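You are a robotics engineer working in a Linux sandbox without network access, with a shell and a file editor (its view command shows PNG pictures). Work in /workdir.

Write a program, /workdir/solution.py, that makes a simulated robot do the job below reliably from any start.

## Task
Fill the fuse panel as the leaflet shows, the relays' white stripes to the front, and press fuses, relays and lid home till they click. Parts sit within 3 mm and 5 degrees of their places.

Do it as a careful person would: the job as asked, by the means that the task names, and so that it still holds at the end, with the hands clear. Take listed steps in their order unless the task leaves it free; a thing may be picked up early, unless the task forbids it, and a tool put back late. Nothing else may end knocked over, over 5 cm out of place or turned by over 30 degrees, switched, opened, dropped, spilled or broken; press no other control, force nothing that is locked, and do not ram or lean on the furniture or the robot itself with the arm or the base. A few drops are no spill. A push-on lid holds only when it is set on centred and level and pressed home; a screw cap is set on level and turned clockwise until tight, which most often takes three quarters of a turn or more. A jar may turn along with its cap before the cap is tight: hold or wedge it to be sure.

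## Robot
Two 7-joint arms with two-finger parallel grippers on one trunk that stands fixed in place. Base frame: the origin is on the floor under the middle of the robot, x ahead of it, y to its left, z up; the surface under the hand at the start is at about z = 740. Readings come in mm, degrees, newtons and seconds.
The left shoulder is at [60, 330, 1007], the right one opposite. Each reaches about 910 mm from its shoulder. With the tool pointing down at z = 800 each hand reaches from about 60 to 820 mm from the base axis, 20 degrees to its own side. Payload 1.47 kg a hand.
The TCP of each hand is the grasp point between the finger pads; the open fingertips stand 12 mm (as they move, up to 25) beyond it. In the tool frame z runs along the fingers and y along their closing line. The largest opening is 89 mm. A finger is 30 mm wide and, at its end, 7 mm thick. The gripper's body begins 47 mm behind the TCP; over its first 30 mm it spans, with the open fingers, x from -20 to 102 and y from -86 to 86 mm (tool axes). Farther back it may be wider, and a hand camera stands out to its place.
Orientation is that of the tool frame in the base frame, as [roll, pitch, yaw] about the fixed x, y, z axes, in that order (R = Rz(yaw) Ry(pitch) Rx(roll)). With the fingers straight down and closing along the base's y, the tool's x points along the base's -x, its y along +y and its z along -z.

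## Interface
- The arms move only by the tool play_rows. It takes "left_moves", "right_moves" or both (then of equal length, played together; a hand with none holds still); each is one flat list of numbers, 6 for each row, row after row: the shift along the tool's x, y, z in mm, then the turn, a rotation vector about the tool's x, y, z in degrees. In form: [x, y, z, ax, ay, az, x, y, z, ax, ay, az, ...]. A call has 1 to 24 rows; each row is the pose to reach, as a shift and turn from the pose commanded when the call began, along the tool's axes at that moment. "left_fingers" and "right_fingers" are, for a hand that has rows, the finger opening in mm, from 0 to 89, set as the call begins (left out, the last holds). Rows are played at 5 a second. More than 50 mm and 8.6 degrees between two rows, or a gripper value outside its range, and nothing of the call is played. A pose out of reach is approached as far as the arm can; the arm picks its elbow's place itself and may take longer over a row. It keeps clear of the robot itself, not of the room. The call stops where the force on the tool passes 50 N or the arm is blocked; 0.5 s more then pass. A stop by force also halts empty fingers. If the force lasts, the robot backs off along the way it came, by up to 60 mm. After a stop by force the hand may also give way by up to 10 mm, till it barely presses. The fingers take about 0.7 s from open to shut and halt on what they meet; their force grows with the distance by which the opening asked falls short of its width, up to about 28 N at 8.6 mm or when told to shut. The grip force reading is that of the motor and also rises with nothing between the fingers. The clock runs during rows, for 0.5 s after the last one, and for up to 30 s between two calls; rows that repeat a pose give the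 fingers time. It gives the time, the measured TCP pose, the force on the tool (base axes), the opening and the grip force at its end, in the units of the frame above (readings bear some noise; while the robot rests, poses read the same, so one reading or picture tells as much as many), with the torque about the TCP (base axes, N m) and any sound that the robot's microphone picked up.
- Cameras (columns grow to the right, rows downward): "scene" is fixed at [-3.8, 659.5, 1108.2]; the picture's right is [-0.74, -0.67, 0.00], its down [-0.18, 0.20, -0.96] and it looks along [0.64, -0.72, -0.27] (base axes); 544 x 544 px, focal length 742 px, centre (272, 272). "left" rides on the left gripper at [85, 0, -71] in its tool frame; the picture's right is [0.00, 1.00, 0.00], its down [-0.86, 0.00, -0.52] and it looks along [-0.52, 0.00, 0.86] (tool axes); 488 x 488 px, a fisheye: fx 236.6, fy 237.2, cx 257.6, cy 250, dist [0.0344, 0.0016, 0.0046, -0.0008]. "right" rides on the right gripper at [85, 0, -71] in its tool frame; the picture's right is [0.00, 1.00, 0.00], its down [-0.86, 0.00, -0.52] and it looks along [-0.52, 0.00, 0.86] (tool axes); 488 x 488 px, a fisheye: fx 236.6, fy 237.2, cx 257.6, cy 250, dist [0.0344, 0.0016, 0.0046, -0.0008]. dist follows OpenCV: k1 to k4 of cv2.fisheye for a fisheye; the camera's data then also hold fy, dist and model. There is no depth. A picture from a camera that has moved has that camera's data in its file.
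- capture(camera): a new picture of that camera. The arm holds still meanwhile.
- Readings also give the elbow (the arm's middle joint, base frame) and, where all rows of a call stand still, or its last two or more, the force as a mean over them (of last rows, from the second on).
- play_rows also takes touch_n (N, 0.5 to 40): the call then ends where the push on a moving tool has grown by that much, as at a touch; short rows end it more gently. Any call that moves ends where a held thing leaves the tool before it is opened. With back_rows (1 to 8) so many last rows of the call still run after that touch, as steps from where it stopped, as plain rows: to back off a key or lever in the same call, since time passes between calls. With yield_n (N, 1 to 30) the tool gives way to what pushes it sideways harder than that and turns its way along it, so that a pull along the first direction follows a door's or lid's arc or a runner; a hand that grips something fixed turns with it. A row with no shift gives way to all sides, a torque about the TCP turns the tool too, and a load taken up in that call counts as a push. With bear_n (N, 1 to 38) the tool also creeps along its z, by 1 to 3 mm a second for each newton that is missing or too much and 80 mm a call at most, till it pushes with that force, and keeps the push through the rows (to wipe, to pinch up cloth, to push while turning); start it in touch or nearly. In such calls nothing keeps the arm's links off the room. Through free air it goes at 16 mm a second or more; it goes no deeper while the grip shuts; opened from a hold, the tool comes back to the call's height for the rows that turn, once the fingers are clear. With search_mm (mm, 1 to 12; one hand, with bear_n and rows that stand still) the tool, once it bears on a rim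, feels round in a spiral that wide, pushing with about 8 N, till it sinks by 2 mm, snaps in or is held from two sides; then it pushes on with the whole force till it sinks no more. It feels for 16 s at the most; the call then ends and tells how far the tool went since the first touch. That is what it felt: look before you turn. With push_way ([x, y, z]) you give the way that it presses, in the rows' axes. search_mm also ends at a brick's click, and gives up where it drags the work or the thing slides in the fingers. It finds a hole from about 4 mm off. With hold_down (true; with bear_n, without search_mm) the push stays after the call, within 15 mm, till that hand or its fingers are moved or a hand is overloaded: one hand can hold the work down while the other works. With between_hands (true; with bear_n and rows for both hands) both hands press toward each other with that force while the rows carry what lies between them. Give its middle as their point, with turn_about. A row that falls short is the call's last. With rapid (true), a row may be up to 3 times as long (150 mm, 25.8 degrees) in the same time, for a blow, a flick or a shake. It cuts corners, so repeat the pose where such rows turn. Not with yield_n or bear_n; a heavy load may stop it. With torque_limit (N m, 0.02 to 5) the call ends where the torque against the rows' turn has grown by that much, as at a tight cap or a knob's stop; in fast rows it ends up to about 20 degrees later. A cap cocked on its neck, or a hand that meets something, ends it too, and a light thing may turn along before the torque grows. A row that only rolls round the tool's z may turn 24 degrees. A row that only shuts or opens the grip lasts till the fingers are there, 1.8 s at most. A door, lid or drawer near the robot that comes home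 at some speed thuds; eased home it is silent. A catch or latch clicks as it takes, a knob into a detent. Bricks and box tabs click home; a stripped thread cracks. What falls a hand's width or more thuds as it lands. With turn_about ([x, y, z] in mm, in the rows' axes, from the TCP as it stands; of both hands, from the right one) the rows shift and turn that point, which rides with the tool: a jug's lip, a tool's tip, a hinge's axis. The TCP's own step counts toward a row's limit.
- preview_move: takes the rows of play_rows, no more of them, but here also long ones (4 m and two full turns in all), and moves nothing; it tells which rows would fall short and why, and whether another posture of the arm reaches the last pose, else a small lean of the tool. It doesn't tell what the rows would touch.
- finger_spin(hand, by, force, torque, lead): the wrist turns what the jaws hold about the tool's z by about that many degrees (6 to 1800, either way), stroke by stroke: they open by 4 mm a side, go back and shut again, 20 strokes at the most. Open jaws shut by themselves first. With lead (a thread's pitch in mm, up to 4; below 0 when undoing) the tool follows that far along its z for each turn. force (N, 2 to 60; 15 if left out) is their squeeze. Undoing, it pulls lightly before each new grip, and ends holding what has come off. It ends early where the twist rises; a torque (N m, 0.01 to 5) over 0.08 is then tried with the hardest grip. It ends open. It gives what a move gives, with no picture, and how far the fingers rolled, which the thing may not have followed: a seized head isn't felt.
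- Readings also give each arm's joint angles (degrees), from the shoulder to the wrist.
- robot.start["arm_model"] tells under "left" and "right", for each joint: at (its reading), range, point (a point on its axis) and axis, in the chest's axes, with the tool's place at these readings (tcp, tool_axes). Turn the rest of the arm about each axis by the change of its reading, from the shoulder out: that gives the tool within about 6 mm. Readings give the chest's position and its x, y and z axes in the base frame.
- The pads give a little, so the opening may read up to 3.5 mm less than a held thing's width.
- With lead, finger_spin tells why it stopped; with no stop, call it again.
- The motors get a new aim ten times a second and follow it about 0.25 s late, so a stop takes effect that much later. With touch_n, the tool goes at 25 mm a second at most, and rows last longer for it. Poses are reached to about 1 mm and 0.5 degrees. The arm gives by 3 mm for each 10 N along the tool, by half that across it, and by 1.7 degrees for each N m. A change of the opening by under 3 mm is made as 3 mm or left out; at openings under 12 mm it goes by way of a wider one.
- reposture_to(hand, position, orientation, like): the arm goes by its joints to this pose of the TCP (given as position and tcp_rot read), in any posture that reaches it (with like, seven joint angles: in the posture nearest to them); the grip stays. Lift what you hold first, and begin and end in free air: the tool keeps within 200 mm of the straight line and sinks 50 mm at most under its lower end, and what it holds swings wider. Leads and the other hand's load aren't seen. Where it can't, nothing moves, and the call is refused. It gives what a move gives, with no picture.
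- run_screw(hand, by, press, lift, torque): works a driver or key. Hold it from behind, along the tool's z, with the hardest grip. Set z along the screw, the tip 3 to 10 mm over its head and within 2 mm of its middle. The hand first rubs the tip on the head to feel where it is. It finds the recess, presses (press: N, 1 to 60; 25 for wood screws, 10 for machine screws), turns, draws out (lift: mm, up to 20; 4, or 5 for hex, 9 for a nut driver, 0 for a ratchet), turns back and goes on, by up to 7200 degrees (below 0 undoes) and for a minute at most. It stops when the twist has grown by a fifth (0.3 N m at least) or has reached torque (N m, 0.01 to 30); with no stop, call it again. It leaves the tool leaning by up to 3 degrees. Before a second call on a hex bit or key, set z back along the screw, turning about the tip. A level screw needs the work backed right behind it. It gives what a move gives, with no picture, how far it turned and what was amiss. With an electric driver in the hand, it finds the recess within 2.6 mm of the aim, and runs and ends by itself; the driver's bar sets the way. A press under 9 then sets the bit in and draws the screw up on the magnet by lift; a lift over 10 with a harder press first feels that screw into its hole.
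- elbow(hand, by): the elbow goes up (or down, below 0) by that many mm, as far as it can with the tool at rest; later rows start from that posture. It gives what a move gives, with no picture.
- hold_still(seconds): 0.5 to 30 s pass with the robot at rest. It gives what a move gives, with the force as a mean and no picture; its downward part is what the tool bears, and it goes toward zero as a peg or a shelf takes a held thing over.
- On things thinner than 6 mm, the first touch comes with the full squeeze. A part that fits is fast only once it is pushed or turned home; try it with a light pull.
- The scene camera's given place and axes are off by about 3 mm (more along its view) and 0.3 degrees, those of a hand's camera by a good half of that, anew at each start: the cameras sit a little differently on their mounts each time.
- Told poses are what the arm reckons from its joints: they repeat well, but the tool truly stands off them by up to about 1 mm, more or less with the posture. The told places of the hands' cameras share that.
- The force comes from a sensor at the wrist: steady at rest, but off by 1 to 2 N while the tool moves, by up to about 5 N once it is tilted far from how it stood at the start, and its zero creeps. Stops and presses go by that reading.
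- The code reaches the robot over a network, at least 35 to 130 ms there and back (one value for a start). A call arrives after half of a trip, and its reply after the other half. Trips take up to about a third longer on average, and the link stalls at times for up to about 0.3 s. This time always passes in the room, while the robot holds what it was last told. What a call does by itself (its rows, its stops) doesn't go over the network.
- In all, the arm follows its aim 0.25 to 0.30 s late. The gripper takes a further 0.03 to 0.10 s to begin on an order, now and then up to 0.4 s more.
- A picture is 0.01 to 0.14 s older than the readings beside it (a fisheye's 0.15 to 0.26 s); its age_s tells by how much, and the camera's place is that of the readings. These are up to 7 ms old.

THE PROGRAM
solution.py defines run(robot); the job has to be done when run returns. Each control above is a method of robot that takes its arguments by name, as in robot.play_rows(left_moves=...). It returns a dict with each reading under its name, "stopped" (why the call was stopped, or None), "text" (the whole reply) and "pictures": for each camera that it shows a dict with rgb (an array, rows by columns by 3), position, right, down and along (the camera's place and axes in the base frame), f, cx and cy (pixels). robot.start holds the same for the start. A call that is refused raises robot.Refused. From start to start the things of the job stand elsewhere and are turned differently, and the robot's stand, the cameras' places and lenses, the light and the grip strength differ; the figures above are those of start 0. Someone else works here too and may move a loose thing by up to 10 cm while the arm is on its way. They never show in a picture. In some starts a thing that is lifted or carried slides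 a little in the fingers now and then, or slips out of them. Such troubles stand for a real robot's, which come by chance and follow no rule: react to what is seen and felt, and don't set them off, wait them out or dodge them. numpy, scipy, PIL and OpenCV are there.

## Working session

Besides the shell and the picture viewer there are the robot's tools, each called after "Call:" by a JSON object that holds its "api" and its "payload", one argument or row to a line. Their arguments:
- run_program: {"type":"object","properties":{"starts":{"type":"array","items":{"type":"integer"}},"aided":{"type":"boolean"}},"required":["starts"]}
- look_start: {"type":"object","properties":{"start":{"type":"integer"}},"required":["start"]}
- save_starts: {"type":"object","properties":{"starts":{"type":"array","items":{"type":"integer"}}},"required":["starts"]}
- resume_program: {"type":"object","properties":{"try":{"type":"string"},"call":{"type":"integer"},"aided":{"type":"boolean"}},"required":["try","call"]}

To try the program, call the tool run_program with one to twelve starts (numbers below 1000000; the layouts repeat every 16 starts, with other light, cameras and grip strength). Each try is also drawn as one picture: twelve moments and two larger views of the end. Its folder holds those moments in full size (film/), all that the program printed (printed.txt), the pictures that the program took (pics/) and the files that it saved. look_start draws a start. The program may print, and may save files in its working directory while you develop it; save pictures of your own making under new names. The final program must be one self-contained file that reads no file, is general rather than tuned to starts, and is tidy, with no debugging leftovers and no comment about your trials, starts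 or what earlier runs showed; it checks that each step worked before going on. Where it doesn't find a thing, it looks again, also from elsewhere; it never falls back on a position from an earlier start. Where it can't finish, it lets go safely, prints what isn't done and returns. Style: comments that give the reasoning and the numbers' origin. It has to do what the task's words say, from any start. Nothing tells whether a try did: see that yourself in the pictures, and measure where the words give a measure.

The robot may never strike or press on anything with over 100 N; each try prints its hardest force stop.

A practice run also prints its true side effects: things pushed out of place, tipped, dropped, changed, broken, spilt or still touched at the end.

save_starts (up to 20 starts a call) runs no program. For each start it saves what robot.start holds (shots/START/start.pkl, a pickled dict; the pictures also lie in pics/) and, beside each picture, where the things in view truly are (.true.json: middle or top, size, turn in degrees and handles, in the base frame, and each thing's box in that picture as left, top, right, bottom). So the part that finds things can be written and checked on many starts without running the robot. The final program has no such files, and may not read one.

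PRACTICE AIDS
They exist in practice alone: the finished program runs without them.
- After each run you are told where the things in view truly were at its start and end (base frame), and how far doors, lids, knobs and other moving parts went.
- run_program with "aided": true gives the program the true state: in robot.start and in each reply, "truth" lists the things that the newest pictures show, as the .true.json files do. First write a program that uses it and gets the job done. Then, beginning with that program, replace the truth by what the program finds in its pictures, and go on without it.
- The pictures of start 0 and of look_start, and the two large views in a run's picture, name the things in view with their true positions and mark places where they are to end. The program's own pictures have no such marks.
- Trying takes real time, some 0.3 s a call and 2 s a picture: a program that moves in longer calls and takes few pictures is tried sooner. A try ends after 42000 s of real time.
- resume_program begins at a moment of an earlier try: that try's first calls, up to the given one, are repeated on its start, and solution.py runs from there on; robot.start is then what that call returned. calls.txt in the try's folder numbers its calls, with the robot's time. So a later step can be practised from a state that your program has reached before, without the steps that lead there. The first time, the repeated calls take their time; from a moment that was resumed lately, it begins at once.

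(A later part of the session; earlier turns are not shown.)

```bash
cd /workdir; cat src/60_job.py
```

```text
# ------------------------------------------------------------------ the job

# Where to try next after a miss, in a part's hops: most often it is off to the back
# or front, because one camera tells a held part's distance least well.
HOPS = ((0, 0), (0, 1), (0, -1), (1, 0), (-1, 0), (0, 2), (0, -2), (1, 1), (-1, -1), (1, -1), (-1, 1))
PUSH_N = 42.0        # fits take up to about 35 N, and a call stops at 50
STIFFNESS = 1.15     # N/mm, of the arm against a downward push


class Job:
    def __init__(self, robot):
        self.hands = [Hand(robot, "right"), Hand(robot, "left")]
        self.panel = None
        self.overview = []       # pictures of the whole workplace
        self.seated = []         # the parts that are home
        self.failed = []         # the fingertips' places in attempts to take the part in work
        self.lead = None         # where the part in work was last seen or let go

    def only(self, hand):
        """Make room for one hand."""
        for other in self.hands:
            if other is not hand:
                other.park()
        return hand

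    # ---- looking

    def look(self, hand, view, fingers=0):
        hand.travel(view, fingers)
        picture = hand.picture()
        for part in self.seated:
            picture.hide(part.hull(2))
        return picture

    def survey(self, number):
        """Picture the workplace: at first from high up, then from lower and from other places."""
        self.overview = []
        for hand in self.hands:
            self.only(hand)
            if number == 0:
                spots = [(610, -450), (610, -150)] if hand.side < 0 else [(610, 250), (610, 50)]
            else:
                across = (-560, -380, -200) if hand.side < 0 else (330, 150, -30)
                spots = [(x, y + 45 * (number - 1)) for x, way in ((360, 1), (520, -1), (720, 1)) for y in across[::way]]
            views = [hand.view(np.array([*spot, TABLE_Z]), 250 if number else 330) for spot in spots]
            self.overview += [self.look(hand, view) for view in views if view]

    def prepare(self):
        """Find the panel, and let each hand learn its camera's mount on it."""
        for number in range(3):
            self.survey(number)
            score, self.panel = max(map(search_panel, self.overview), key=lambda found: found[0])
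            if score > .35 and all(self.calibrate(hand) for hand in self.hands[::-1]):
                return
        raise Trouble("the panel is nowhere to be seen")

    def calibrate(self, hand):
        self.only(hand).panel = self.panel
        views = [hand.view(self.panel.p, 185, swing=swing, lean=lean)
                 for swing, lean in ((-45, 16), (0, 38), (0, 4), (45, 16))]
        far = [picture for picture in self.overview if picture.hand is hand]
        done = hand.calibrate([self.look(hand, view) for view in views if view], far)
        self.panel = hand.panel
        return done

    def find(self, kind, colour):
        """Look closely at each likely place; when none is left, survey anew and ask for less."""
        for number in range(4):
            if number:
                self.survey(number)
            places = [] if self.lead is None else [self.lead]
            if number or not places:
                places += [place for _, place in sightings(self.overview, kind, colour, self.panel, number > 0)]
            best, least = None, .5 - .12 * number
            for sure, part in (found for place in places for found in self.inspect(kind, colour, place)):
                # What could not be taken time and again is perhaps something else: it has to wait.
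                tries = sum(np.linalg.norm(tips.mean(0) - part.middle) < 30 for tips in self.failed)
                if sure > least and tries < number + (10 if sure > .9 else 2):
                    best, least = part, sure
                if least > .7:
                    break
            if best:
                self.lead = best.middle
                return best
        raise NotFound("it is nowhere to be seen")

    def inspect(self, kind, colour, place):
        """Yield what parts of this sort lie at or near a place, each seen from several sides."""
        height, size = (230, 560) if kind == "lid" else (180, 320)
        hands = [hand for hand in self.hands if hand.view(place, height)]
        if not hands:
            return
        hand = self.only(min(hands, key=lambda hand: np.linalg.norm(place - hand.shoulder)))
        wide = self.look(hand, hand.view(place, height))
        spots = sightings([wide], kind, colour, self.panel, kind != "lid", (Pose(place, spin(-90)), size, size))
        spots.sort(key=lambda spot: np.linalg.norm(spot[1] - place) / 300 - spot[0])
        for _, spot in spots[:2]:
            # A top may glare and a side be lettered, so look at it from two sides too.
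            above, low = hand.view(spot, height), height - 15
            beside = hand.view(spot, low, 80 * hand.side) or hand.view(spot, low, -80 * hand.side)
            near = np.linalg.norm((spot - hand.shoulder)[:2]) < 560
            lengthwise = hand.view(spot, low, beyond=70, lean=0) if near else hand.view(spot, low, beyond=-90)
            if above and beside:
                first = wide if np.linalg.norm((spot - place)[:2]) < 50 else self.look(hand, above)
                pictures = [first] + [self.look(hand, view) for view in (beside, lengthwise) if view]
                yield examine(pictures, kind, colour, spot, self.panel)

    # ---- handling

    def feasible(self, hand, pose):
        return hand.reaches(pose) and hand.reaches(hand.raised(pose))

    def hindrance(self, part, grasp, opening):
        """10 for each point of the gripper in the panel or what it holds, 5 for each like attempt that failed."""
        tool = part.pose * grasp
        points, tips = tool.at(gripper_points(opening)), tool.at(fingertips(opening))
        solids = self.seated + [Part("panel", "black", self.panel.moved(UP * (TABLE_Z - PANEL_Z)))]
        return (10 * sum(solid.contains(points).sum() for solid in solids)
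                + 5 * sum(np.linalg.norm(tips[:, None] - earlier, axis=-1).min(1).max() < 9
                          for earlier in self.failed))

    def can_take(self, hand, part, grasp):
        return self.feasible(hand, part.pose * grasp) and self.hindrance(part, grasp, GRIPS[part.kind].opening) < 10

    def pick(self, hand, part, grasp, rough_opening=None):
        """Take a part. It may have been moved meanwhile, so go in gently and look once more."""
        grip = GRIPS[part.kind]
        opening = rough_opening or grip.opening
        self.failed.append((part.pose * grasp).at(fingertips(opening)))
        self.only(hand).travel(hand.raised(part.pose * grasp), opening)
        for _ in range(3):
            goal = part.pose * grasp
            if hand.feel_down(hand.pose.p[2] - goal.p[2] - 3, 5, 4):
                raise Trouble("the fingers met something on the way down")
            picture = hand.picture()
            pose, scores = search(part.shape, [picture], part.colour, part.pose, SEEN)
            part.pose = refine(part.shape, [picture], pose, part.pose, SEEN)
            # White turns grey in the hand's shade, so it shows by its edges alone.
            faded = part.colour in HUES and colour_share(part, [picture], part.colour) < .1
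            if WEIGHTS @ scores < .75 or faded:
                raise Trouble("it is no longer where it was seen")
            off = goal.inverse() * (part.pose * grasp)
            if abs(off.p[0]) < 2 and abs(off.p[1]) < 1.5 and abs(turn_vector(off.R)).max() < 4:
                break
            hand.move(hand.pose.moved(UP * 35), step=15)
            hand.move((part.pose * grasp).moved(UP * 38))
        if part.kind != "relay" and not part.upright:
            # A fallen fuse is so thin that the fingers have to feel for its floor.
            hand.feel_down(8, 1.5, 3)
            hand.play([hand.pose.moved(UP * 1.2)] * 2)
        else:
            hand.play([hand.pose.moved(-UP * (hand.pose.p[2] - goal.p[2]))] * 2)
        for picture in self.overview:
            picture.hide(part.hull(5))
        hand.grip(0)
        if hand.width < 2.5 if rough_opening else abs(hand.width - grip.width) > 2.5:
            raise Trouble(f"the fingers shut to {hand.width:.1f} mm")
        hand.least_width, self.failed = 2 if rough_opening else grip.width - 5, []
        # The pads centre the part between them and square it up.
        held = hand.pose.inverse() * part.pose
        planned = grasp.inverse()
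        hand.load = part.placed(held.at(part.shape.middle) * [1, 0, 1], planned.R)
        hand.play([hand.pose.moved(UP * rise) for rise in (2, 5, 9, 14, 20, 28)])

    def measure(self, hand, doubt):
        """See how the load sits in the fingers now: it can slide and pivot between the pads.

        One camera tells distance and pitch poorly, so the grasp tells those as long as that fits.
        """
        load, picture = hand.load, hand.picture()
        expected, axes = hand.pose * load.pose, spin(hand.pose.yaw)
        colour = load.colour if load.colour in HUES else "shaded"
        for spread in DOUBTS[DOUBTS.index(doubt):]:
            pose, scores = search(load.shape, [picture], colour, expected, spread, axes)
            if WEIGHTS @ scores > (.8 if spread is SLID else 1.5):       # a good fit scores 2 to 3
                load.pose = hand.pose.inverse() * refine(load.shape, [picture], pose, expected, spread, axes)
                return

    def put_down(self, hand, spot, axes):
        """Set the load down on the table with the tool's axes as given, and let go."""
        load = hand.load
        goal = Pose([*(spot[:2] - (axes @ load.middle)[:2]), 0], axes)
        lowest = goal.at(np.vstack([load.hull(0), fingertips(hand.width)]))[:, 2].min()
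        hand.travel(goal.moved(UP * (TABLE_Z + 40 - lowest)))
        start = hand.pose.p[2]
        touched = hand.feel_down(30, 5, 4) or hand.feel_down(33, 1.4, 3)
        if not touched or start - hand.pose.p[2] < 22:       # it may have slid down by 18 mm
            raise Trouble("the table is not where it should be set down")
        self.lead = hand.pose.at(load.middle)
        self.let_go(hand)

    def let_go(self, hand):
        opening, hand.load = max(GRIPS[hand.load.kind].opening, hand.width + 7), None
        hand.grip(opening)
        hand.rise()

    def free_spot(self, near, pictures, choices):
        """The nearest spot on the table and a choice, for which all poses are feasible and clear.

        choices(spot) yields (choice, [(hand, tool pose, opening), ...]).
        """
        spots = [np.array([x, y, TABLE_Z]) for x in range(430, 640, 35) for y in range(-540, 330, 35)]
        room = grid(70, 70, 10).reshape(-1, 3) + 12 * UP
        best = None
        for spot in sorted(spots, key=lambda spot: np.linalg.norm(spot - near)):
            if blocked(room + spot, pictures):
                continue
            for choice, poses in choices(spot):
                if all(self.feasible(hand, pose) for hand, pose, _ in poses):
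                    count = sum(blocked(pose.at(gripper_points(opening)), pictures) for _, pose, opening in poses)
                    if count == 0:
                        return spot, choice
                    if best is None or count < best[0]:
                        best = count, spot, choice
        if best is None or best[0] > 8:
            raise Trouble("there is no free place on the table to turn it")
        return best[1:]

    def set_aside(self, hand, near, pictures):
        """Set the load down in the open, just as it is held."""
        def choices(spot):
            axes = tool_axes(heading(spot - hand.shoulder), np.clip(lean_of(hand.pose.R), 0, 55))
            yield axes, [(hand, Pose(spot + 30 * UP, axes), hand.width + 12)]

        self.put_down(hand, *self.free_spot(near, pictures, choices))

    def look_round(self, hand, part):
        """New pictures of the table in front of a hand, to tell where there is room."""
        middle = np.clip(part.middle[1], -350, 120)
        views = [hand.view(np.array([530, middle + y, TABLE_Z]), 300, lean=4) for y in (-130, 130)]
        return [self.look(self.only(hand), view) for view in views if view]

    # ---- seating

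    def home(self, kind, x, y, panel):
        return panel * Pose([x, y, GRIPS[kind].seat])

    def porch(self, hand, socket):
        """A pose in front of the panel, where the load shows against bare table."""
        load, options = hand.load, []
        for x in (0, -60, 60, -120, 120):
            for y in (-150, -200):
                pose = hand.raised(self.panel * Pose([socket[0] + x, y, 0]) * load.pose.inverse())
                eye, corners = pose.at(CAMERA), pose.at(load.hull(6))
                behind = eye + (corners - eye) * (TABLE_Z + 15 - eye[2]) / (corners[:, 2:] - eye[2])
                options.append((not hand.reaches(pose), blocked(behind, self.overview), len(options), pose))
        return min(options)[-1]

    def press(self, hand, goal, start, entry, probe=PUSH_N):
        """Lower the tool from above a goal till something clicks, or holds out against it.

        The arm gives sideways under a push, which would pivot a part in the fingers, so each
        step makes up for that. What hasn't given way at the probing force is pushed no further.
        Gives the height of the first touch, and whether the thing went in.
        """
        hand.move(goal.moved(UP * start), step=10)
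        hand.clicked, hand.tare = False, hand.force
        floor = PANEL_Z + .5 - goal.at(fingertips(hand.width))[:, 2].min()
        touch, anchor, yielded, last = None, None, np.zeros(2), 0
        for _ in range(60):
            force, off = hand.force - hand.tare, hand.pose.p - goal.p
            touch = off[2] if touch is None and force[2] > 1.8 else touch
            anchor = off if anchor is None and force[2] > 8 else anchor
            inside = touch is not None and (off[2] < touch - .6 or off[2] < entry - 6)
            # The click comes 3 mm before home; with the tool much lower, the grip is only sliding.
            if (hand.clicked or hand.stopped or force[2] > (PUSH_N if inside else probe)
                    or off[2] < max(floor, min(touch or 0, 6) - 5.5)):
                break
            if touch is None:
                sideways = np.clip(-.6 * off[:2], -.6, .6) * (off[2] > entry + 2)
            else:
                # Yield to the funnel, then hold that place; and foresee what the next step needs.
                sideways = .27 * force[:2] + (0 if anchor is None else .7 * (anchor - off)[:2])
                sideways += (yielded + sideways) * np.clip(force[2] - last, 0, 2) / max(force[2], 5)
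                yielded += sideways
            last = force[2]
            hand.play([hand.pose.moved([*sideways, -2.5 if touch is None and off[2] > entry + 5 else -1.7])])
        if not hand.stopped:                     # take the push off the way it came on
            hand.play([hand.pose.moved([*-.8 * yielded, .85 * force[2] / STIFFNESS])] * 2)
        for _ in range(3):
            force = hand.force - hand.tare
            if force[2] < 2.5:
                break
            hand.play([hand.pose.moved([*.27 * force[:2], .7 * force[2] / STIFFNESS])])
        return touch, inside

    def resists(self, hand):
        """Whether the load holds out against a pull of 3 N."""
        hand.play([hand.pose.moved(UP * ((hand.force - hand.tare)[2] + 3.5) / STIFFNESS)] * 2)
        pull = -(hand.force - hand.tare)[2]
        hand.play([hand.pose.moved(-UP * max(pull, 0) / STIFFNESS)] * 2)
        return pull > 1.3

    def seat(self, hand, x, y, doubt):
        """Bring the load to its socket, feel for the way in, and press it home."""
        load, grip = hand.load, GRIPS[hand.load.kind]
        for presses in (4, 7, len(HOPS), len(HOPS)):
            hand.travel(self.porch(hand, (x, y)))
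            self.measure(hand, doubt)
            home = self.home(load.kind, x, y, hand.panel)
            hover = (home * load.pose.inverse()).moved(UP * (grip.entry + 14))
            if not (-8 < lean_of(hover.R) < 60 and hand.reaches(hover, slack=12)):
                raise Trouble("it has turned in the fingers")
            hand.travel(hover)
            # Seen from here, socket and load share the errors of the arm and of the camera.
            seen = load.kind != "lid" and fit_panel(hand.picture(), hand.panel)
            if seen:
                home = Pose(self.home(load.kind, x, y, seen).p, home.R)
            hops, start, doubt = list(HOPS), grip.entry + 11, PIVOTED
            for number in range(presses):
                goal = home * Pose([*np.multiply(hops.pop(0), grip.hop), 0]) * load.pose.inverse()
                touch, inside = self.press(hand, goal, start, grip.entry, grip.probe)
                # A fuse that isn't in would fall over when it is let go.
                if hand.clicked or inside and (load.kind not in HOLDERS or self.resists(hand)):
                    self.lead = home.at(load.shape.middle)
                    self.let_go(hand)
                    if not hand.clicked:
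                        self.push_home(hand, load.kind, x, y)
                    self.seated.append(Part(load.kind, load.colour, home))
                    return
                hand.play([hand.pose.moved(UP * (goal.p[2] + start - hand.pose.p[2]))] * 2)
                # A miss tells the load's height, and with that its distance from the camera.
                error, start = (-6 if touch is None else touch) - grip.entry, grip.entry + 5
                if inside or abs(error) > 5:     # it has moved in the fingers: look again
                    doubt = SLID
                    break
                if abs(error) > 1.2 and load.kind != "lid":
                    sight = load.pose.p - CAMERA
                    load.pose = load.pose.moved(sight * error / -(hand.pose.R @ sight)[2])
                    hops = hops if number else list(HOPS)
        raise Trouble("it does not find its way in")

    def push_home(self, holder, kind, x, y):
        """The grip gave way before the click: push on the part's top with the shut fingers."""
        def goal(hand, lean):
            # Their lowest corner is ahead of a narrow top, so the far one clears the relays.
            top = self.home(kind, x, y, hand.panel).at([0, 0, 64 if kind == "lid" else SHAPES[kind].height])
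            axes = tool_axes(self.panel.yaw + 90, lean)
            return Pose(top - axes @ [-14 if kind == "relay" else -8, 0, finger_length(0)], axes)

        hand, lean = min(((hand, lean) for hand in self.hands for lean in (2, 6) + LEANS
                          if self.feasible(hand, goal(hand, lean))),
                         key=lambda option: option[1] + 12 * (option[0] is not holder))
        start = GRIPS[kind].entry + 6
        self.only(hand).travel(goal(hand, lean).moved(UP * start), 0)
        for _ in range(2):
            self.press(hand, goal(hand, lean), start, 3)
            if hand.clicked:
                return hand.rise()
        raise Trouble("it does not click home")

    # ---- one part, from wherever it is to its place

    def cheapest(self, options):
        options = list(options)
        return min(options, key=lambda option: option[0])[1:] if options else None

    def in_the_way(self, part, grasp, opening):
        """How many points of the gripper beside the panel lie where the pictures show no table."""
        points = (part.pose * grasp).at(gripper_points(opening))
        return blocked(points[(abs(self.panel.inverse().at(points)[:, :2]) > [108, 59]).any(1)], part.pictures)

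    def direct_grasps(self, part, x, y):
        """Grasps of an upright part that also do for seating it, as (cost, hand, part, grasp)."""
        home = self.home(part.kind, x, y, self.panel)
        for hand in self.hands:
            for angle in (0,) if part.kind == "relay" else (0, 180):
                same = part.placed(part.middle, spin(angle) @ part.pose.R)
                for lean in LEANS:
                    grasp = end_grasp(part.kind, lean)
                    if self.feasible(hand, home * grasp) and self.can_take(hand, same, grasp):
                        _, camera, outward = hand.split(same.pose * grasp)
                        cost = lean + abs(camera - outward) / 20 + np.linalg.norm(same.middle - hand.shoulder) / 50
                        yield cost, hand, same, grasp
                        break

    def install(self, kind, colour, x, y):
        self.lead, self.failed = None, []
        for _ in range(20):
            try:
                part = self.find(kind, colour)
                direct = part.upright and self.cheapest(self.direct_grasps(part, x, y))
                if direct:
                    hand, part, grasp = direct
                    self.pick(hand, part, grasp)
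                elif kind == "relay":
                    self.right_relay(part, x, y)
                    continue
                elif kind == "lid":
                    self.failed = []
                    raise Trouble("no hand can take it to its place")
                elif part.upright:
                    self.free_up(part)
                    continue
                else:
                    hand = self.raise_fuse(part, x, y)
                    if hand is None:
                        continue
                self.seat(hand, x, y, TAKEN if direct else PIVOTED)
                hand.unwind()
                return
            except NotFound:
                raise
            except Trouble as trouble:
                print(f"{colour} {kind}: {trouble}")
                self.recover()
        raise Trouble("too many attempts went wrong")

    def free_up(self, part):
        """Bring a part into the open, when it lies too close to something or too far for its proper grasp."""
        best = self.cheapest(
            (3 * self.hindrance(part, grasp, opening) + self.in_the_way(part, grasp, opening) + awkwardness
             + np.linalg.norm(part.middle - hand.shoulder) / 200, hand, grasp, opening)
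            for awkwardness, grasp, opening in rough_grasps(part)
            for hand in self.hands if self.feasible(hand, part.pose * grasp))
        if not best:
            raise NotFound("no hand reaches it")
        hand, grasp, opening = best
        pictures = self.look_round(hand, part)
        self.pick(hand, part, grasp, opening)
        self.set_aside(hand, part.middle, pictures)
        hand.unwind()

    def right_relay(self, relay, x, y):
        """One step towards a relay that stands with its stripe to the front."""
        opening, sideways = GRIPS["relay"].opening, relay.pose.R[2, 2] ** 2 < .5
        across = heading(relay.pose.R[:, 2 if sideways else 1])
        grasps = [(hand, relay_grasp(relay, across + angle, lean), angle, lean)
                  for hand in self.hands for angle in (0, 90, 180, 270) for lean in (TIP_FROM, 5, 15, 25, 35)]
        # Pins between the pads would spoil the grip.
        grasps = [(hand, grasp, angle, lean) for hand, grasp, angle, lean in grasps
                  if not (sideways and angle % 180) and self.can_take(hand, relay, grasp)]
        if not any(lean > 0 for *_, lean in grasps):
            return self.free_up(relay)
        nearest = min((option[0] for option in grasps), key=lambda hand: np.linalg.norm(relay.middle - hand.shoulder))
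        relay.pictures = relay.pictures + self.look_round(nearest, relay)

        def cost(hand, grasp, angle, lean):
            return 5 * self.in_the_way(relay, grasp, opening) + abs(lean) / 3 + 5 * (hand is not nearest)

        tipping = [option for option in grasps if option[3] == TIP_FROM and relay.pose.R[2, 2] < .5
                   and not (sideways and option[2]) and not self.in_the_way(relay, option[1], opening)]
        hand, grasp, angle, lean = min(tipping or [option for option in grasps if option[3] > 0],
                                       key=lambda option: cost(*option))

        def choices(spot):
            outward = heading(spot - hand.shoulder)
            for swing in (0, 30, -30, 60, -60) + (() if tipping else (90, -90, 120, -120)):
                axes = tool_axes(outward + swing, TIP_TO if tipping else lean)
                turned = axes @ grasp.R.T
                after = relay.placed(spot + UP * (24.6 if turned[2, 2] > .5 else 13.7), turned)
                poses = [(hand, after.pose * grasp, opening)]
                if turned[2, 2] < .5 and not tipping:
                    towards = heading(turned[:, 2]) if sideways else outward + swing
                    poses.append((hand, after.pose * relay_grasp(after, towards, TIP_FROM), opening))
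                elif not tipping and not any(self.direct_grasps(after, x, y)):
                    continue
                yield axes, poses

        spot, axes = self.free_spot(relay.middle, relay.pictures, choices)
        self.pick(hand, relay, grasp)
        self.put_down(hand, spot, axes)
        hand.unwind()

    def raise_fuse(self, fuse, x, y):
        """Take a lying fuse and pivot it upright in the fingers; gives the hand, if it got so far.

        No lean of the tool turns it by a full quarter with the fingers clear of the panel. So
        its blades are drawn over the back edge of a seated relay, and it turns between the pads.
        """
        towards = heading(fuse.pose.R[:, 2])
        socket = self.home(fuse.kind, x, y, self.panel)
        able = [hand for hand in self.hands if self.feasible(hand, socket * end_grasp(fuse.kind, PIVOT_TO))]
        grasp = flat_grasp(fuse, towards)
        takers = [hand for hand in able if self.can_take(hand, fuse, grasp)]
        if fuse.upturned or not takers:
            self.shift_fuse(fuse, able)
            return None
        hand = min(takers, key=lambda hand: np.linalg.norm(fuse.middle - hand.shoulder))
        self.pick(hand, fuse, grasp)

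        shape, axes = fuse.shape, tool_axes(self.panel.yaw + 90, PIVOT_LEAN)
        cap = hand.load.pose.at(UP * (shape.height - 1.5))
        length = shape.height + shape.pins - 1.2
        relay = SHAPES["relay"]
        edge = self.home("relay", *LEAFLET[1][2:], hand.panel) * Pose([0, relay.depth / 2, relay.height])
        before, after = np.radians([90 - PIVOT_LEAN, PIVOT_LEAN - PIVOT_EDGE])
        low = length * np.cos(before) - 5
        way = [(length * np.sin(before) + 4, low), (2, low + .15 * length),
               (-length * np.sin(after) - 3, length * np.cos(after) - .5)]
        poses = [Pose(edge.at([0, back, up]) - axes @ cap, axes) for back, up in way]
        hand.travel(poses[0])
        for pose in poses[1:]:
            hand.move(pose, step=3)
        hand.rise()
        upright = end_grasp(fuse.kind, PIVOT_TO).R.T
        hand.load.pose = Pose(cap - upright @ (UP * (shape.height - 1.5)), upright)
        return hand

    def shift_fuse(self, fuse, able):
        """Lay a fallen fuse down anew, so that one of these hands can take it from its cap's side."""
        across = heading(fuse.pose.R[:, 1 if fuse.upturned else 2])
        grasps = [(hand, flat_grasp(fuse, across + angle)) for hand in self.hands for angle in (0, 180)]
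        grasps = [(hand, grasp) for hand, grasp in grasps if self.can_take(hand, fuse, grasp)]
        if not grasps:
            return self.free_up(fuse)
        hand, grasp = min(grasps, key=lambda option: np.linalg.norm(fuse.middle - option[0].shoulder))
        opening = GRIPS[fuse.kind].opening

        def choices(spot):
            for towards in range(-120, 121, 30):
                after = fuse.placed(spot + UP * fuse.shape.depth / 2, spin(towards + 90) @ LYING)
                # One that stood on its cap is let go aslant, and settles on its side.
                pose = Pose(spot + 28 * UP, tool_axes(towards, 55)) if fuse.upturned else after.pose * grasp
                for taker in able:
                    yield pose.R, [(hand, pose, opening), (taker, after.pose * flat_grasp(after, towards), opening)]

        spot, axes = self.free_spot(fuse.middle, self.look_round(hand, fuse), choices)
        self.pick(hand, fuse, grasp)
        self.put_down(hand, spot, axes)
        hand.unwind()

    def recover(self):
        """After a trouble: no load in the hands, and the fingers clear of everything."""
        for hand in self.hands:
            for attempt in range(4):
                try:
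                    if hand.load and attempt < 3:
                        self.set_aside(hand, hand.pose.p - [60 * attempt, 0, 0], self.overview)
                    if hand.lost_at is not None:
                        self.lead, hand.lost_at = np.append(hand.lost_at[:2], TABLE_Z + 20), None
                    elif hand.load or hand.pose.p[2] < CRUISE_Z - 20 and hand.width > 5:
                        hand.load = None
                        hand.grip(min(hand.width + 8, 89))
                    hand.park()
                    break
                except Trouble as trouble:
                    print(f"While clearing the {hand.name} hand: {trouble}")


def run(robot):
    job = Job(robot)
    steps = LEAFLET + [("lid", "black", 0, 0)]
    try:
        job.prepare()
        while steps:
            job.install(*steps[0])
            steps.pop(0)
    except Trouble as trouble:
        print(f"Stopped: {trouble}. Not fitted:", ", ".join(f"{colour} {kind}" for kind, colour, *_ in steps))
    job.recover()
```

```bash
cd /workdir; cat src/30_panel.py src/40_colour.py src/42_shape.py
```

```text
# ------------------------------------------------------------------ the panel
# Panel and parts have x to the right, y to the back and z up. The panel's origin is
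# the middle of its top. All sizes were measured in rectified close-up pictures.

PANEL_Z = 776.0
LEAFLET_BEHIND = 140.0     # from this far behind the panel's middle, the leaflet leans back
LEAFLET_HALF = 290.0       # it stands before the robot's middle, and ends within this of it

# The leaflet's steps 2 to 5, in its order: kind, colour, and the socket's x and y.
LEAFLET = (
    [("relay", colour, x, 30.3) for colour, x in (("grey", -66), ("black", 0), ("green", 66))]
    + [("maxi", "green", 75, -11.5), ("maxi", "blue", 75, -38.5)]
    + [("blade", colour, x, y)
       for y, colours in ((-11.5, ("red", "orange", "yellow", "blue")),
                          (-38.5, ("blue", "white", "red", "yellow")))
       for x, colour in zip((-83, -49, -15, 19), colours)])

# The frame printed round a socket: half width, half depth, and the line's thickness.
# It is white round a relay and has the fuse's colour round a fuse.
FRAMES = {"blade": (11.45, 3.9, 2.2), "maxi": (16.65, 5.9, 2.4), "relay": (16.3, 16.2, 1.3)}
INKS = {"red": (200, 50, 45), "orange": (230, 140, 50), "yellow": (235, 205, 50),
        "blue": (55, 100, 190), "green": (50, 160, 70), "white": (235, 235, 235)}
# Mixes of R, G and B in which a frame stands out but the white text beside it doesn't.
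INK_MIXES = {"red": (1, -.7, -.3), "orange": (.8, 0, -1), "yellow": (.3, .5, -1),
             "blue": (-.8, 0, 1), "green": (-.8, 1, -.2), "white": (.3, .4, .3)}


def search_panel(picture):
    """Match a drawing of the panel's top against the table; gives a score and a pose."""
    def features(rgb):
        red, green, blue = np.moveaxis(rgb, -1, 0)
        mixed = np.dstack([red - green, .35 * (red + green) - .7 * blue, .1 * (red + green + blue)])
        return cv2.GaussianBlur(mixed, (0, 0), 1)

    x, y, _ = np.moveaxis(grid(208, 108, .5), -1, 0)
    drawing = np.full(x.shape + (3,), 50, np.float32)
    for kind, colour, sx, sy in LEAFLET:
        width, depth, line = FRAMES[kind]
        on_frame = abs(np.maximum(abs(x - sx) - width, abs(y - sy) - depth)) < line / 2
        drawing[on_frame] = INKS["white" if kind == "relay" else colour]
        if kind != "relay":                      # the caption, as a grey bar
            drawing[(abs(x - sx) < 13) & (abs(y - sy + depth + 5) < 2.2)] = 140
    drawing = features(cv2.resize(drawing, None, fx=.25, fy=.25, interpolation=cv2.INTER_AREA))

    found = []
    for yaw in range(-130, -49, 4):              # its front faces the robot, more or less
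        area = Pose([650, -60, PANEL_Z], spin(yaw))
        plan = features(picture.plan(area, 900, 560, 2))
        plan[::2, ::2] += 2                      # else a blank area may match by rounding errors
        match = cv2.matchTemplate(plan, drawing, cv2.TM_CCOEFF_NORMED)
        _, score, _, spot = cv2.minMaxLoc(match)
        shift = (np.array(spot) - (np.array(match.shape[::-1]) - 1) / 2) * [2, -2]
        found.append((score, area * Pose([*shift, 0])))
    return max(found, key=lambda entry: entry[0])


def frame_pieces():
    """Short pieces of the printed frames: middles, normals, colour mixes, thicknesses."""
    pieces = []
    for kind, colour, x, y in LEAFLET:
        width, depth, line = FRAMES[kind]
        mix = INK_MIXES["white" if kind == "relay" else colour]
        for side in range(4):
            normal, along = level(90 * side), level(90 * side + 90)
            out, half = (depth, width) if side % 2 else (width, depth)
            count = max(1, int(half // 4))
            for offset in 6 * (np.arange(count) - (count - 1) / 2):
                pieces.append(([x, y, 0] + out * normal + offset * along, normal, mix, line))
    return [np.array(column) for column in zip(*pieces)]


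def fit_panel(picture, pose):
    """The panel's pose as this picture has it, from a guess good to 4 mm; or None.

    The middle of a printed line is not shifted by blur, so the fit is good to about
    a tenth of a pixel. Hidden pieces show no line and drop out.
    """
    middles, normals, mixes, lines = frame_pieces()
    along, index = np.cross(UP, normals), np.arange(len(middles))
    taps = np.linspace(-2.4, 2.4, 25) / (lines[:, None] / 2)
    ridge = (1 - taps ** 2) * np.exp(-taps ** 2 / 2)
    ridge = unit(ridge - ridge.mean(1, keepdims=True))
    for reach in (5, 2, 1.2):
        across = np.arange(-reach - 2.4, reach + 2.41, .2)
        points = (middles[:, None, None] + across[:, None, None] * normals[:, None, None]
                  + np.linspace(-2, 2, 5)[:, None] * along[:, None, None])
        profiles = np.einsum("ntsc,nc->nt", picture.sample(picture.project(pose.at(points))), mixes)
        windows = np.lib.stride_tricks.sliding_window_view(profiles / 5, 25, 1)
        response = np.einsum("ntk,nk->nt", windows, ridge)
        best, fraction, peaked = peaks(response)
        strength = response[index, best]
        good = peaked & (strength > 25) & (strength > .7 * 5 * windows[index, best].std(1))
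        if good.sum() < 25:
            return None
        seen = (middles + (across[12 + best] + .2 * fraction)[:, None] * normals)[good]
        pixels = picture.project(pose.at(seen))
        way = unit(picture.project(pose.at(seen + along[good])) - pixels)[:, ::-1] * [-1, 1]

        def misfit(change):
            tried = pose.moved(change[:3], change[3:])
            off = ((picture.project(tried.at(middles[good])) - pixels) * way).sum(1)
            return np.append(off, 10 * tried.R[:2, 2])      # the panel lies about level

        fit = least_squares(misfit, np.zeros(6), loss="cauchy", f_scale=.15 * reach)
        pose = pose.moved(fit.x[:3], fit.x[3:])
    return pose if (abs(fit.fun) < .3).sum() >= 22 else None


def peaks(curves):
    """For each row: its highest index, the fraction beyond it, and whether it is a peak."""
    index = np.arange(len(curves))
    best = np.clip(curves.argmax(1), 1, curves.shape[1] - 2)
    before, top, after = (curves[index, best + step] for step in (-1, 0, 1))
    fraction = np.clip((before - after) / np.minimum(2 * (before + after) - 4 * top, -1e-6), -1, 1)
    return best, fraction, (top >= before) & (top >= after)



# ------------------------------------------------------------------ colours
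# Colours are taken as log(R/G), log(B/G) and log(G), less those of the table in the same
# picture. That takes out the light, the camera's cast and its exposure.

NEUTRAL = np.array([-.07, .14])            # where white, grey and black plastic lie
# Hue about the neutral point and its tolerance (degrees); least saturation. The table has
# a saturation of 0.16 and the holders' wood 0.36, both at the hue of orange.
HUES = {"red": (0, 30, .25), "blue": (122, 42, .17), "green": (-147, 38, .2),
        "yellow": (-90, 13, .45), "orange": (-63, 13, .57)}


def ramp(value, zero, one):
    return np.clip((value - zero) / (one - zero), 0, 1)


def log_colours(rgb):
    red, green, blue = np.moveaxis(np.log(np.maximum(rgb, 0) + 6), -1, 0)
    return np.stack([red - green, blue - green, green], -1)


def relate_to_table(picture, known):
    """Give a picture its colours and its bare table; returns the table's own colour.

    That is the median of what lies in the table's place and is like the known colour, if any.
    """
    colours = log_colours(cv2.GaussianBlur(picture.rgb, (0, 0), .6))
    pixels = picture.project(Pose([580, 0, TABLE_Z], spin(-90)).at(grid(1200, 440, 8)))
    seen = picture.sample(pixels, colours)[picture.sample(pixels, picture.clear) > .99]
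    if known is not None:
        seen = seen[(abs(seen - known) < [.06, .08, .6]).all(1)]
    table = np.median(seen, 0) if len(seen) > 50 else known
    picture.colours = (colours - table).astype(np.float32)
    bare = (abs(picture.colours - [0, -.01, 0]) < [.07, .08, .6]).all(-1)
    picture.bare = cv2.medianBlur(bare.astype(np.float32), 3) * picture.clear
    return table


def likeness(picture, colour):
    """For each pixel, from 0 to 1, how like a part of this colour it is; NaN on the gripper."""
    tint = picture.colours[..., :2] - NEUTRAL
    light = picture.colours[..., 2]
    saturation = np.linalg.norm(tint, axis=-1)
    if colour in HUES:
        hue, tolerance, least = HUES[colour]
        off = abs(wrap(np.degrees(np.arctan2(tint[..., 1], tint[..., 0])) - hue))
        like = (ramp(saturation, least - .08, least + .08)
                * ramp(off, 1.25 * tolerance, .75 * tolerance))
    elif colour == "shaded":     # between the fingers, even white is just a darker table
        like = ramp(light, -.1, -.45)
    else:
        # The table's coolness is -0.21, its shadows' less; a grey side's -0.15, a top's 0.
        coolness, plain = tint[..., 1] - tint[..., 0], ramp(saturation, .32, .22)
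        if colour == "white":
            like = plain * ramp(coolness, -.18, -.1) * ramp(light, -.4, -.1)
        else:
            like = plain * np.maximum(ramp(coolness, -.2, -.12), ramp(light, -.7, -1))
    return np.where(picture.clear > .5, like, np.nan).astype(np.float32)


# ------------------------------------------------------------------ shapes

class Shape:
    """A part's body as a tapering block, with its origin in the middle of its underside.

    foot and top are (width, depth); pins is the length of what sticks out below.
    marks are further straight edges, each as its two ends.
    """

    def __init__(self, foot, top, height, pins, marks=()):
        self.width, self.depth = top
        self.height, self.pins = height, pins
        self.middle = UP * height / 2
        corners = np.array([[x * width / 2, y * depth / 2, z]
                            for (width, depth), z in ((foot, 0), (top, height))
                            for x, y in ((-1, -1), (1, -1), (1, 1), (-1, 1))])
        self.corners = corners
        # Points on each face, off its middle and its rim, where no lettering is.
        quads = corners[[[i, (i + 1) % 4, (i + 1) % 4 + 4, i + 4] for i in range(4)] + [[0, 1, 2, 3], [4, 5, 6, 7]]]
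        self.patches = .6 * quads + .4 * quads.mean(1, keepdims=True)
        sides = [np.cross(corners[(i + 1) % 4] - corners[i], corners[i + 4] - corners[i])
                 for i in range(4)]
        self.normals = unit(np.array(sides + [-UP, UP]))
        self.offsets = (self.normals * corners[[0, 1, 2, 3, 0, 4]]).sum(1)
        ends, faces = [], []
        for i in range(4):
            after, before = (i + 1) % 4, (i - 1) % 4
            ends += [corners[[i, after]], corners[[i + 4, after + 4]], corners[[i, i + 4]]]
            faces += [(i, 4), (i, 5), (i, before)]
        self.faces = np.array(faces)             # the two that meet in each of the 12 edges
        self.ends = np.array(ends + list(marks), float)

    def scores(self, places, axes, picture, image, reach):
        """For many poses: the step in likeness across the outline, and the edges' contrast.

        The image holds the likeness and the three log colours. Both scores go up to about 1.
        """
        eye = np.einsum("nij,ni->nj", axes, picture.pose.p - places)
        middles, spans = self.ends[:12].mean(1), self.ends[:12, 1] - self.ends[:12, 0]
        facing = (eye @ self.normals.T - self.offsets) / np.linalg.norm(eye, axis=1, keepdims=True)
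        facing = facing[:, self.faces]
        across = np.cross(spans, unit(eye[:, None] - middles))
        sense = np.where((across * self.normals[self.faces].sum(1)).sum(-1, keepdims=True) < 0, -1, 1)
        on_edge = middles[:, None] + np.linspace(-.39, .39, 4)[:, None] * spans[:, None]
        points = on_edge[:, :, None] + (sense * unit(across))[:, :, None, None] * [[-reach], [reach]]
        points = points.reshape(len(places), -1, 3) @ axes.swapaxes(1, 2) + places[:, None]
        values = picture.sample(picture.project(points), image).reshape(-1, 12, 4, 2, 4)
        step = values[..., 0, :] - values[..., 1, :]
        seen = np.isfinite(step[..., 0]).mean(-1)
        # A true edge steps the same way all along it, by 0.2 to 1; soft shadows give 0.1.
        contrast = seen * np.tanh(2 * np.linalg.norm(step[..., 1:].mean(2), axis=-1))
        length = np.linalg.norm(across, axis=-1)
        outline = length * (facing.prod(-1) < 0)
        inner = length * ramp(facing.min(-1), .1, .35)       # unless it merges with the outline
        total = (outline * (.25 + .75 * seen)).sum(1)        # what the gripper hides counts little
        return ((outline * np.nan_to_num(step[..., 0]).mean(-1)).sum(1) / total,
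                ((outline + inner) * contrast).sum(1) / total)

    def shows(self, points, eye):
        """Whether the lines from these points to the eye miss the body."""
        rate = unit(eye - points) @ self.normals.T
        meet = (self.offsets - .15 - points @ self.normals.T) / np.where(rate == 0, 1e-9, rate)
        enters = np.where(rate < 0, meet, 0).max(-1)
        return enters > np.where(rate >= 0, meet, np.inf).min(-1)


def blade_tips(middle, width, length):
    return [[(side * middle + end * width / 2, 0, -length) for end in (-1, 1)] for side in (-1, 1)]


STRIPE = [(-11.3, -12, 26.2), (11.3, -12, 26.2), (11.3, -8, 26.2), (-11.3, -8, 26.2)]
SHAPES = {
    "relay": Shape((27.4, 27.4), (27.4, 27.4), 26.2, 11.5,
                   [(STRIPE[i - 1], STRIPE[i]) for i in range(4)]),
    "maxi": Shape((28.2, 6.2), (29.2, 8.9), 21.5, 12.6, blade_tips(8, 8.2, 12.6)),
    "blade": Shape((18.1, 3.5), (19.1, 5.1), 12.3, 6.5, blade_tips(4.65, 5.2, 6.5)),
    "lid": Shape((217, 119), (217, 119), 45, 0),
    "panel": Shape((217, 119), (217, 119), PANEL_Z - TABLE_Z - 1.5, 0)}      # fingers may rest on it


WEIGHTS = np.array([1, 2])     # of the two scores: a glaring or shaded face has edges but no colour


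def search(shape, pictures, colour, guess, spread, axes=np.eye(3), count=400):
    """The pose near a guess that fits colour and edges best, and its two scores.

    spread is the guess's uncertainty: shifts along these axes (mm) and turns of the body
    about them (degrees). Each round draws poses round the best tenth of the last.
    """
    spread, middle = np.array(spread, float), guess.at(shape.middle)
    images = []
    for picture in pictures:
        # Fill in lettering and stripe, which are up to a fifth of the body wide.
        size = int(shape.depth / 5 * picture.focal[0] / np.linalg.norm(middle - picture.pose.p))
        like = likeness(picture, colour)
        filled = cv2.morphologyEx(np.nan_to_num(like), cv2.MORPH_CLOSE, np.ones((size | 1, size | 1)))
        images.append(np.dstack([np.maximum(like, filled), picture.colours]))
    random = np.random.default_rng(0)
    best = random.normal(size=(count, 6)) * spread
    drawn = best
    for reach in np.geomspace(np.clip(2 * spread[0] - 2.5, 1.5, min(.4 * shape.depth, 10)), .9, 8):
        turns = turn(drawn[:, 3:] @ axes.T) @ guess.R
        places = middle + drawn[:, :3] @ axes.T - turns @ shape.middle
        scores = np.mean([shape.scores(places, turns, picture, image, reach)
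                          for picture, image in zip(pictures, images)], 0)
        order = np.argsort(.03 * ((drawn / (spread + 1e-6)) ** 2).sum(1) - WEIGHTS @ scores)
        best = drawn[order[:count // 12]]
        drawn = best[random.integers(len(best) // 2, size=count // 2)]
        drawn += random.normal(size=drawn.shape) * np.minimum(.6 * best.std(0) + .03 * spread, spread)
        drawn[:2] = best[0], np.zeros(6)
    return Pose(places[order[0]], turns[order[0]]), scores[:, order[0]]


def refine(shape, pictures, pose, prior, spread, axes=np.eye(3)):
    """Fit the shape's edges to the pictures' own, to a fraction of a pixel.

    The fit is drawn towards a prior pose that is good to spread (as in search).
    """
    spread = np.maximum(spread, 1e-3)
    spans = shape.ends[:, 1] - shape.ends[:, 0]
    # Each edge counts as two halves, so that its direction tells too.
    middles = np.concatenate([shape.ends.mean(1) + end * spans for end in (-.21, .21)])
    spans = np.concatenate([spans, spans]) * .18
    offsets = np.arange(-3.2, 3.21, .2)
    slope = np.linspace(-1, 1, 9)

    def posed(x):
        turned = turn(axes @ (x[3:] * spread[3:])) @ prior.R
        return Pose(prior.at(shape.middle) + axes @ (x[:3] * spread[:3]) - turned @ shape.middle, turned)

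    x = np.append((pose.at(shape.middle) - prior.at(shape.middle)) @ axes,
                  turn_vector(pose.R @ prior.R.T) @ axes) / spread
    for _ in range(2):
        seen = []
        for picture in pictures:
            pixels = picture.project(pose.at(middles[:, None] + np.linspace(-1, 1, 5)[:, None] * spans[:, None]))
            along = pixels[:, -1] - pixels[:, 0]
            normals = unit(along)[:, ::-1] * [-1, 1]
            profiles = picture.sample(pixels[:, None] + offsets[:, None, None] * normals[:, None, None]).mean(2)
            windows = np.lib.stride_tricks.sliding_window_view(profiles, len(slope), 1)
            contrast = np.linalg.norm(windows @ slope, axis=-1)
            best, fraction, peaked = peaks(contrast)
            found = pixels[:, 2] + (offsets[4 + best] + .2 * fraction)[:, None] * normals
            strength = contrast.max(1) / (profiles.mean((1, 2)) + 20)
            good = (peaked & shape.shows(middles, pose.inverse().at(picture.pose.p))
                    & (picture.sample(pixels[:, 2], picture.clear) > .5))
            # A long and strong edge is good to 0.3 pixels.
            weight = good * ramp(strength, .15, .8) * ramp(np.linalg.norm(along, axis=1), 0, 8) / .3
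            seen.append((picture, found, normals * weight[:, None]))

        def misfit(x):
            points = posed(x).at(middles)
            edges = np.concatenate([((picture.project(points) - found) * normals).sum(1)
                                    for picture, found, normals in seen])
            return np.append(x, np.sign(edges) * 1.5 * np.sqrt(np.log1p((edges / 1.5) ** 2)))

        x = least_squares(misfit, x, max_nfev=15).x
        pose = posed(x)
    return pose
```

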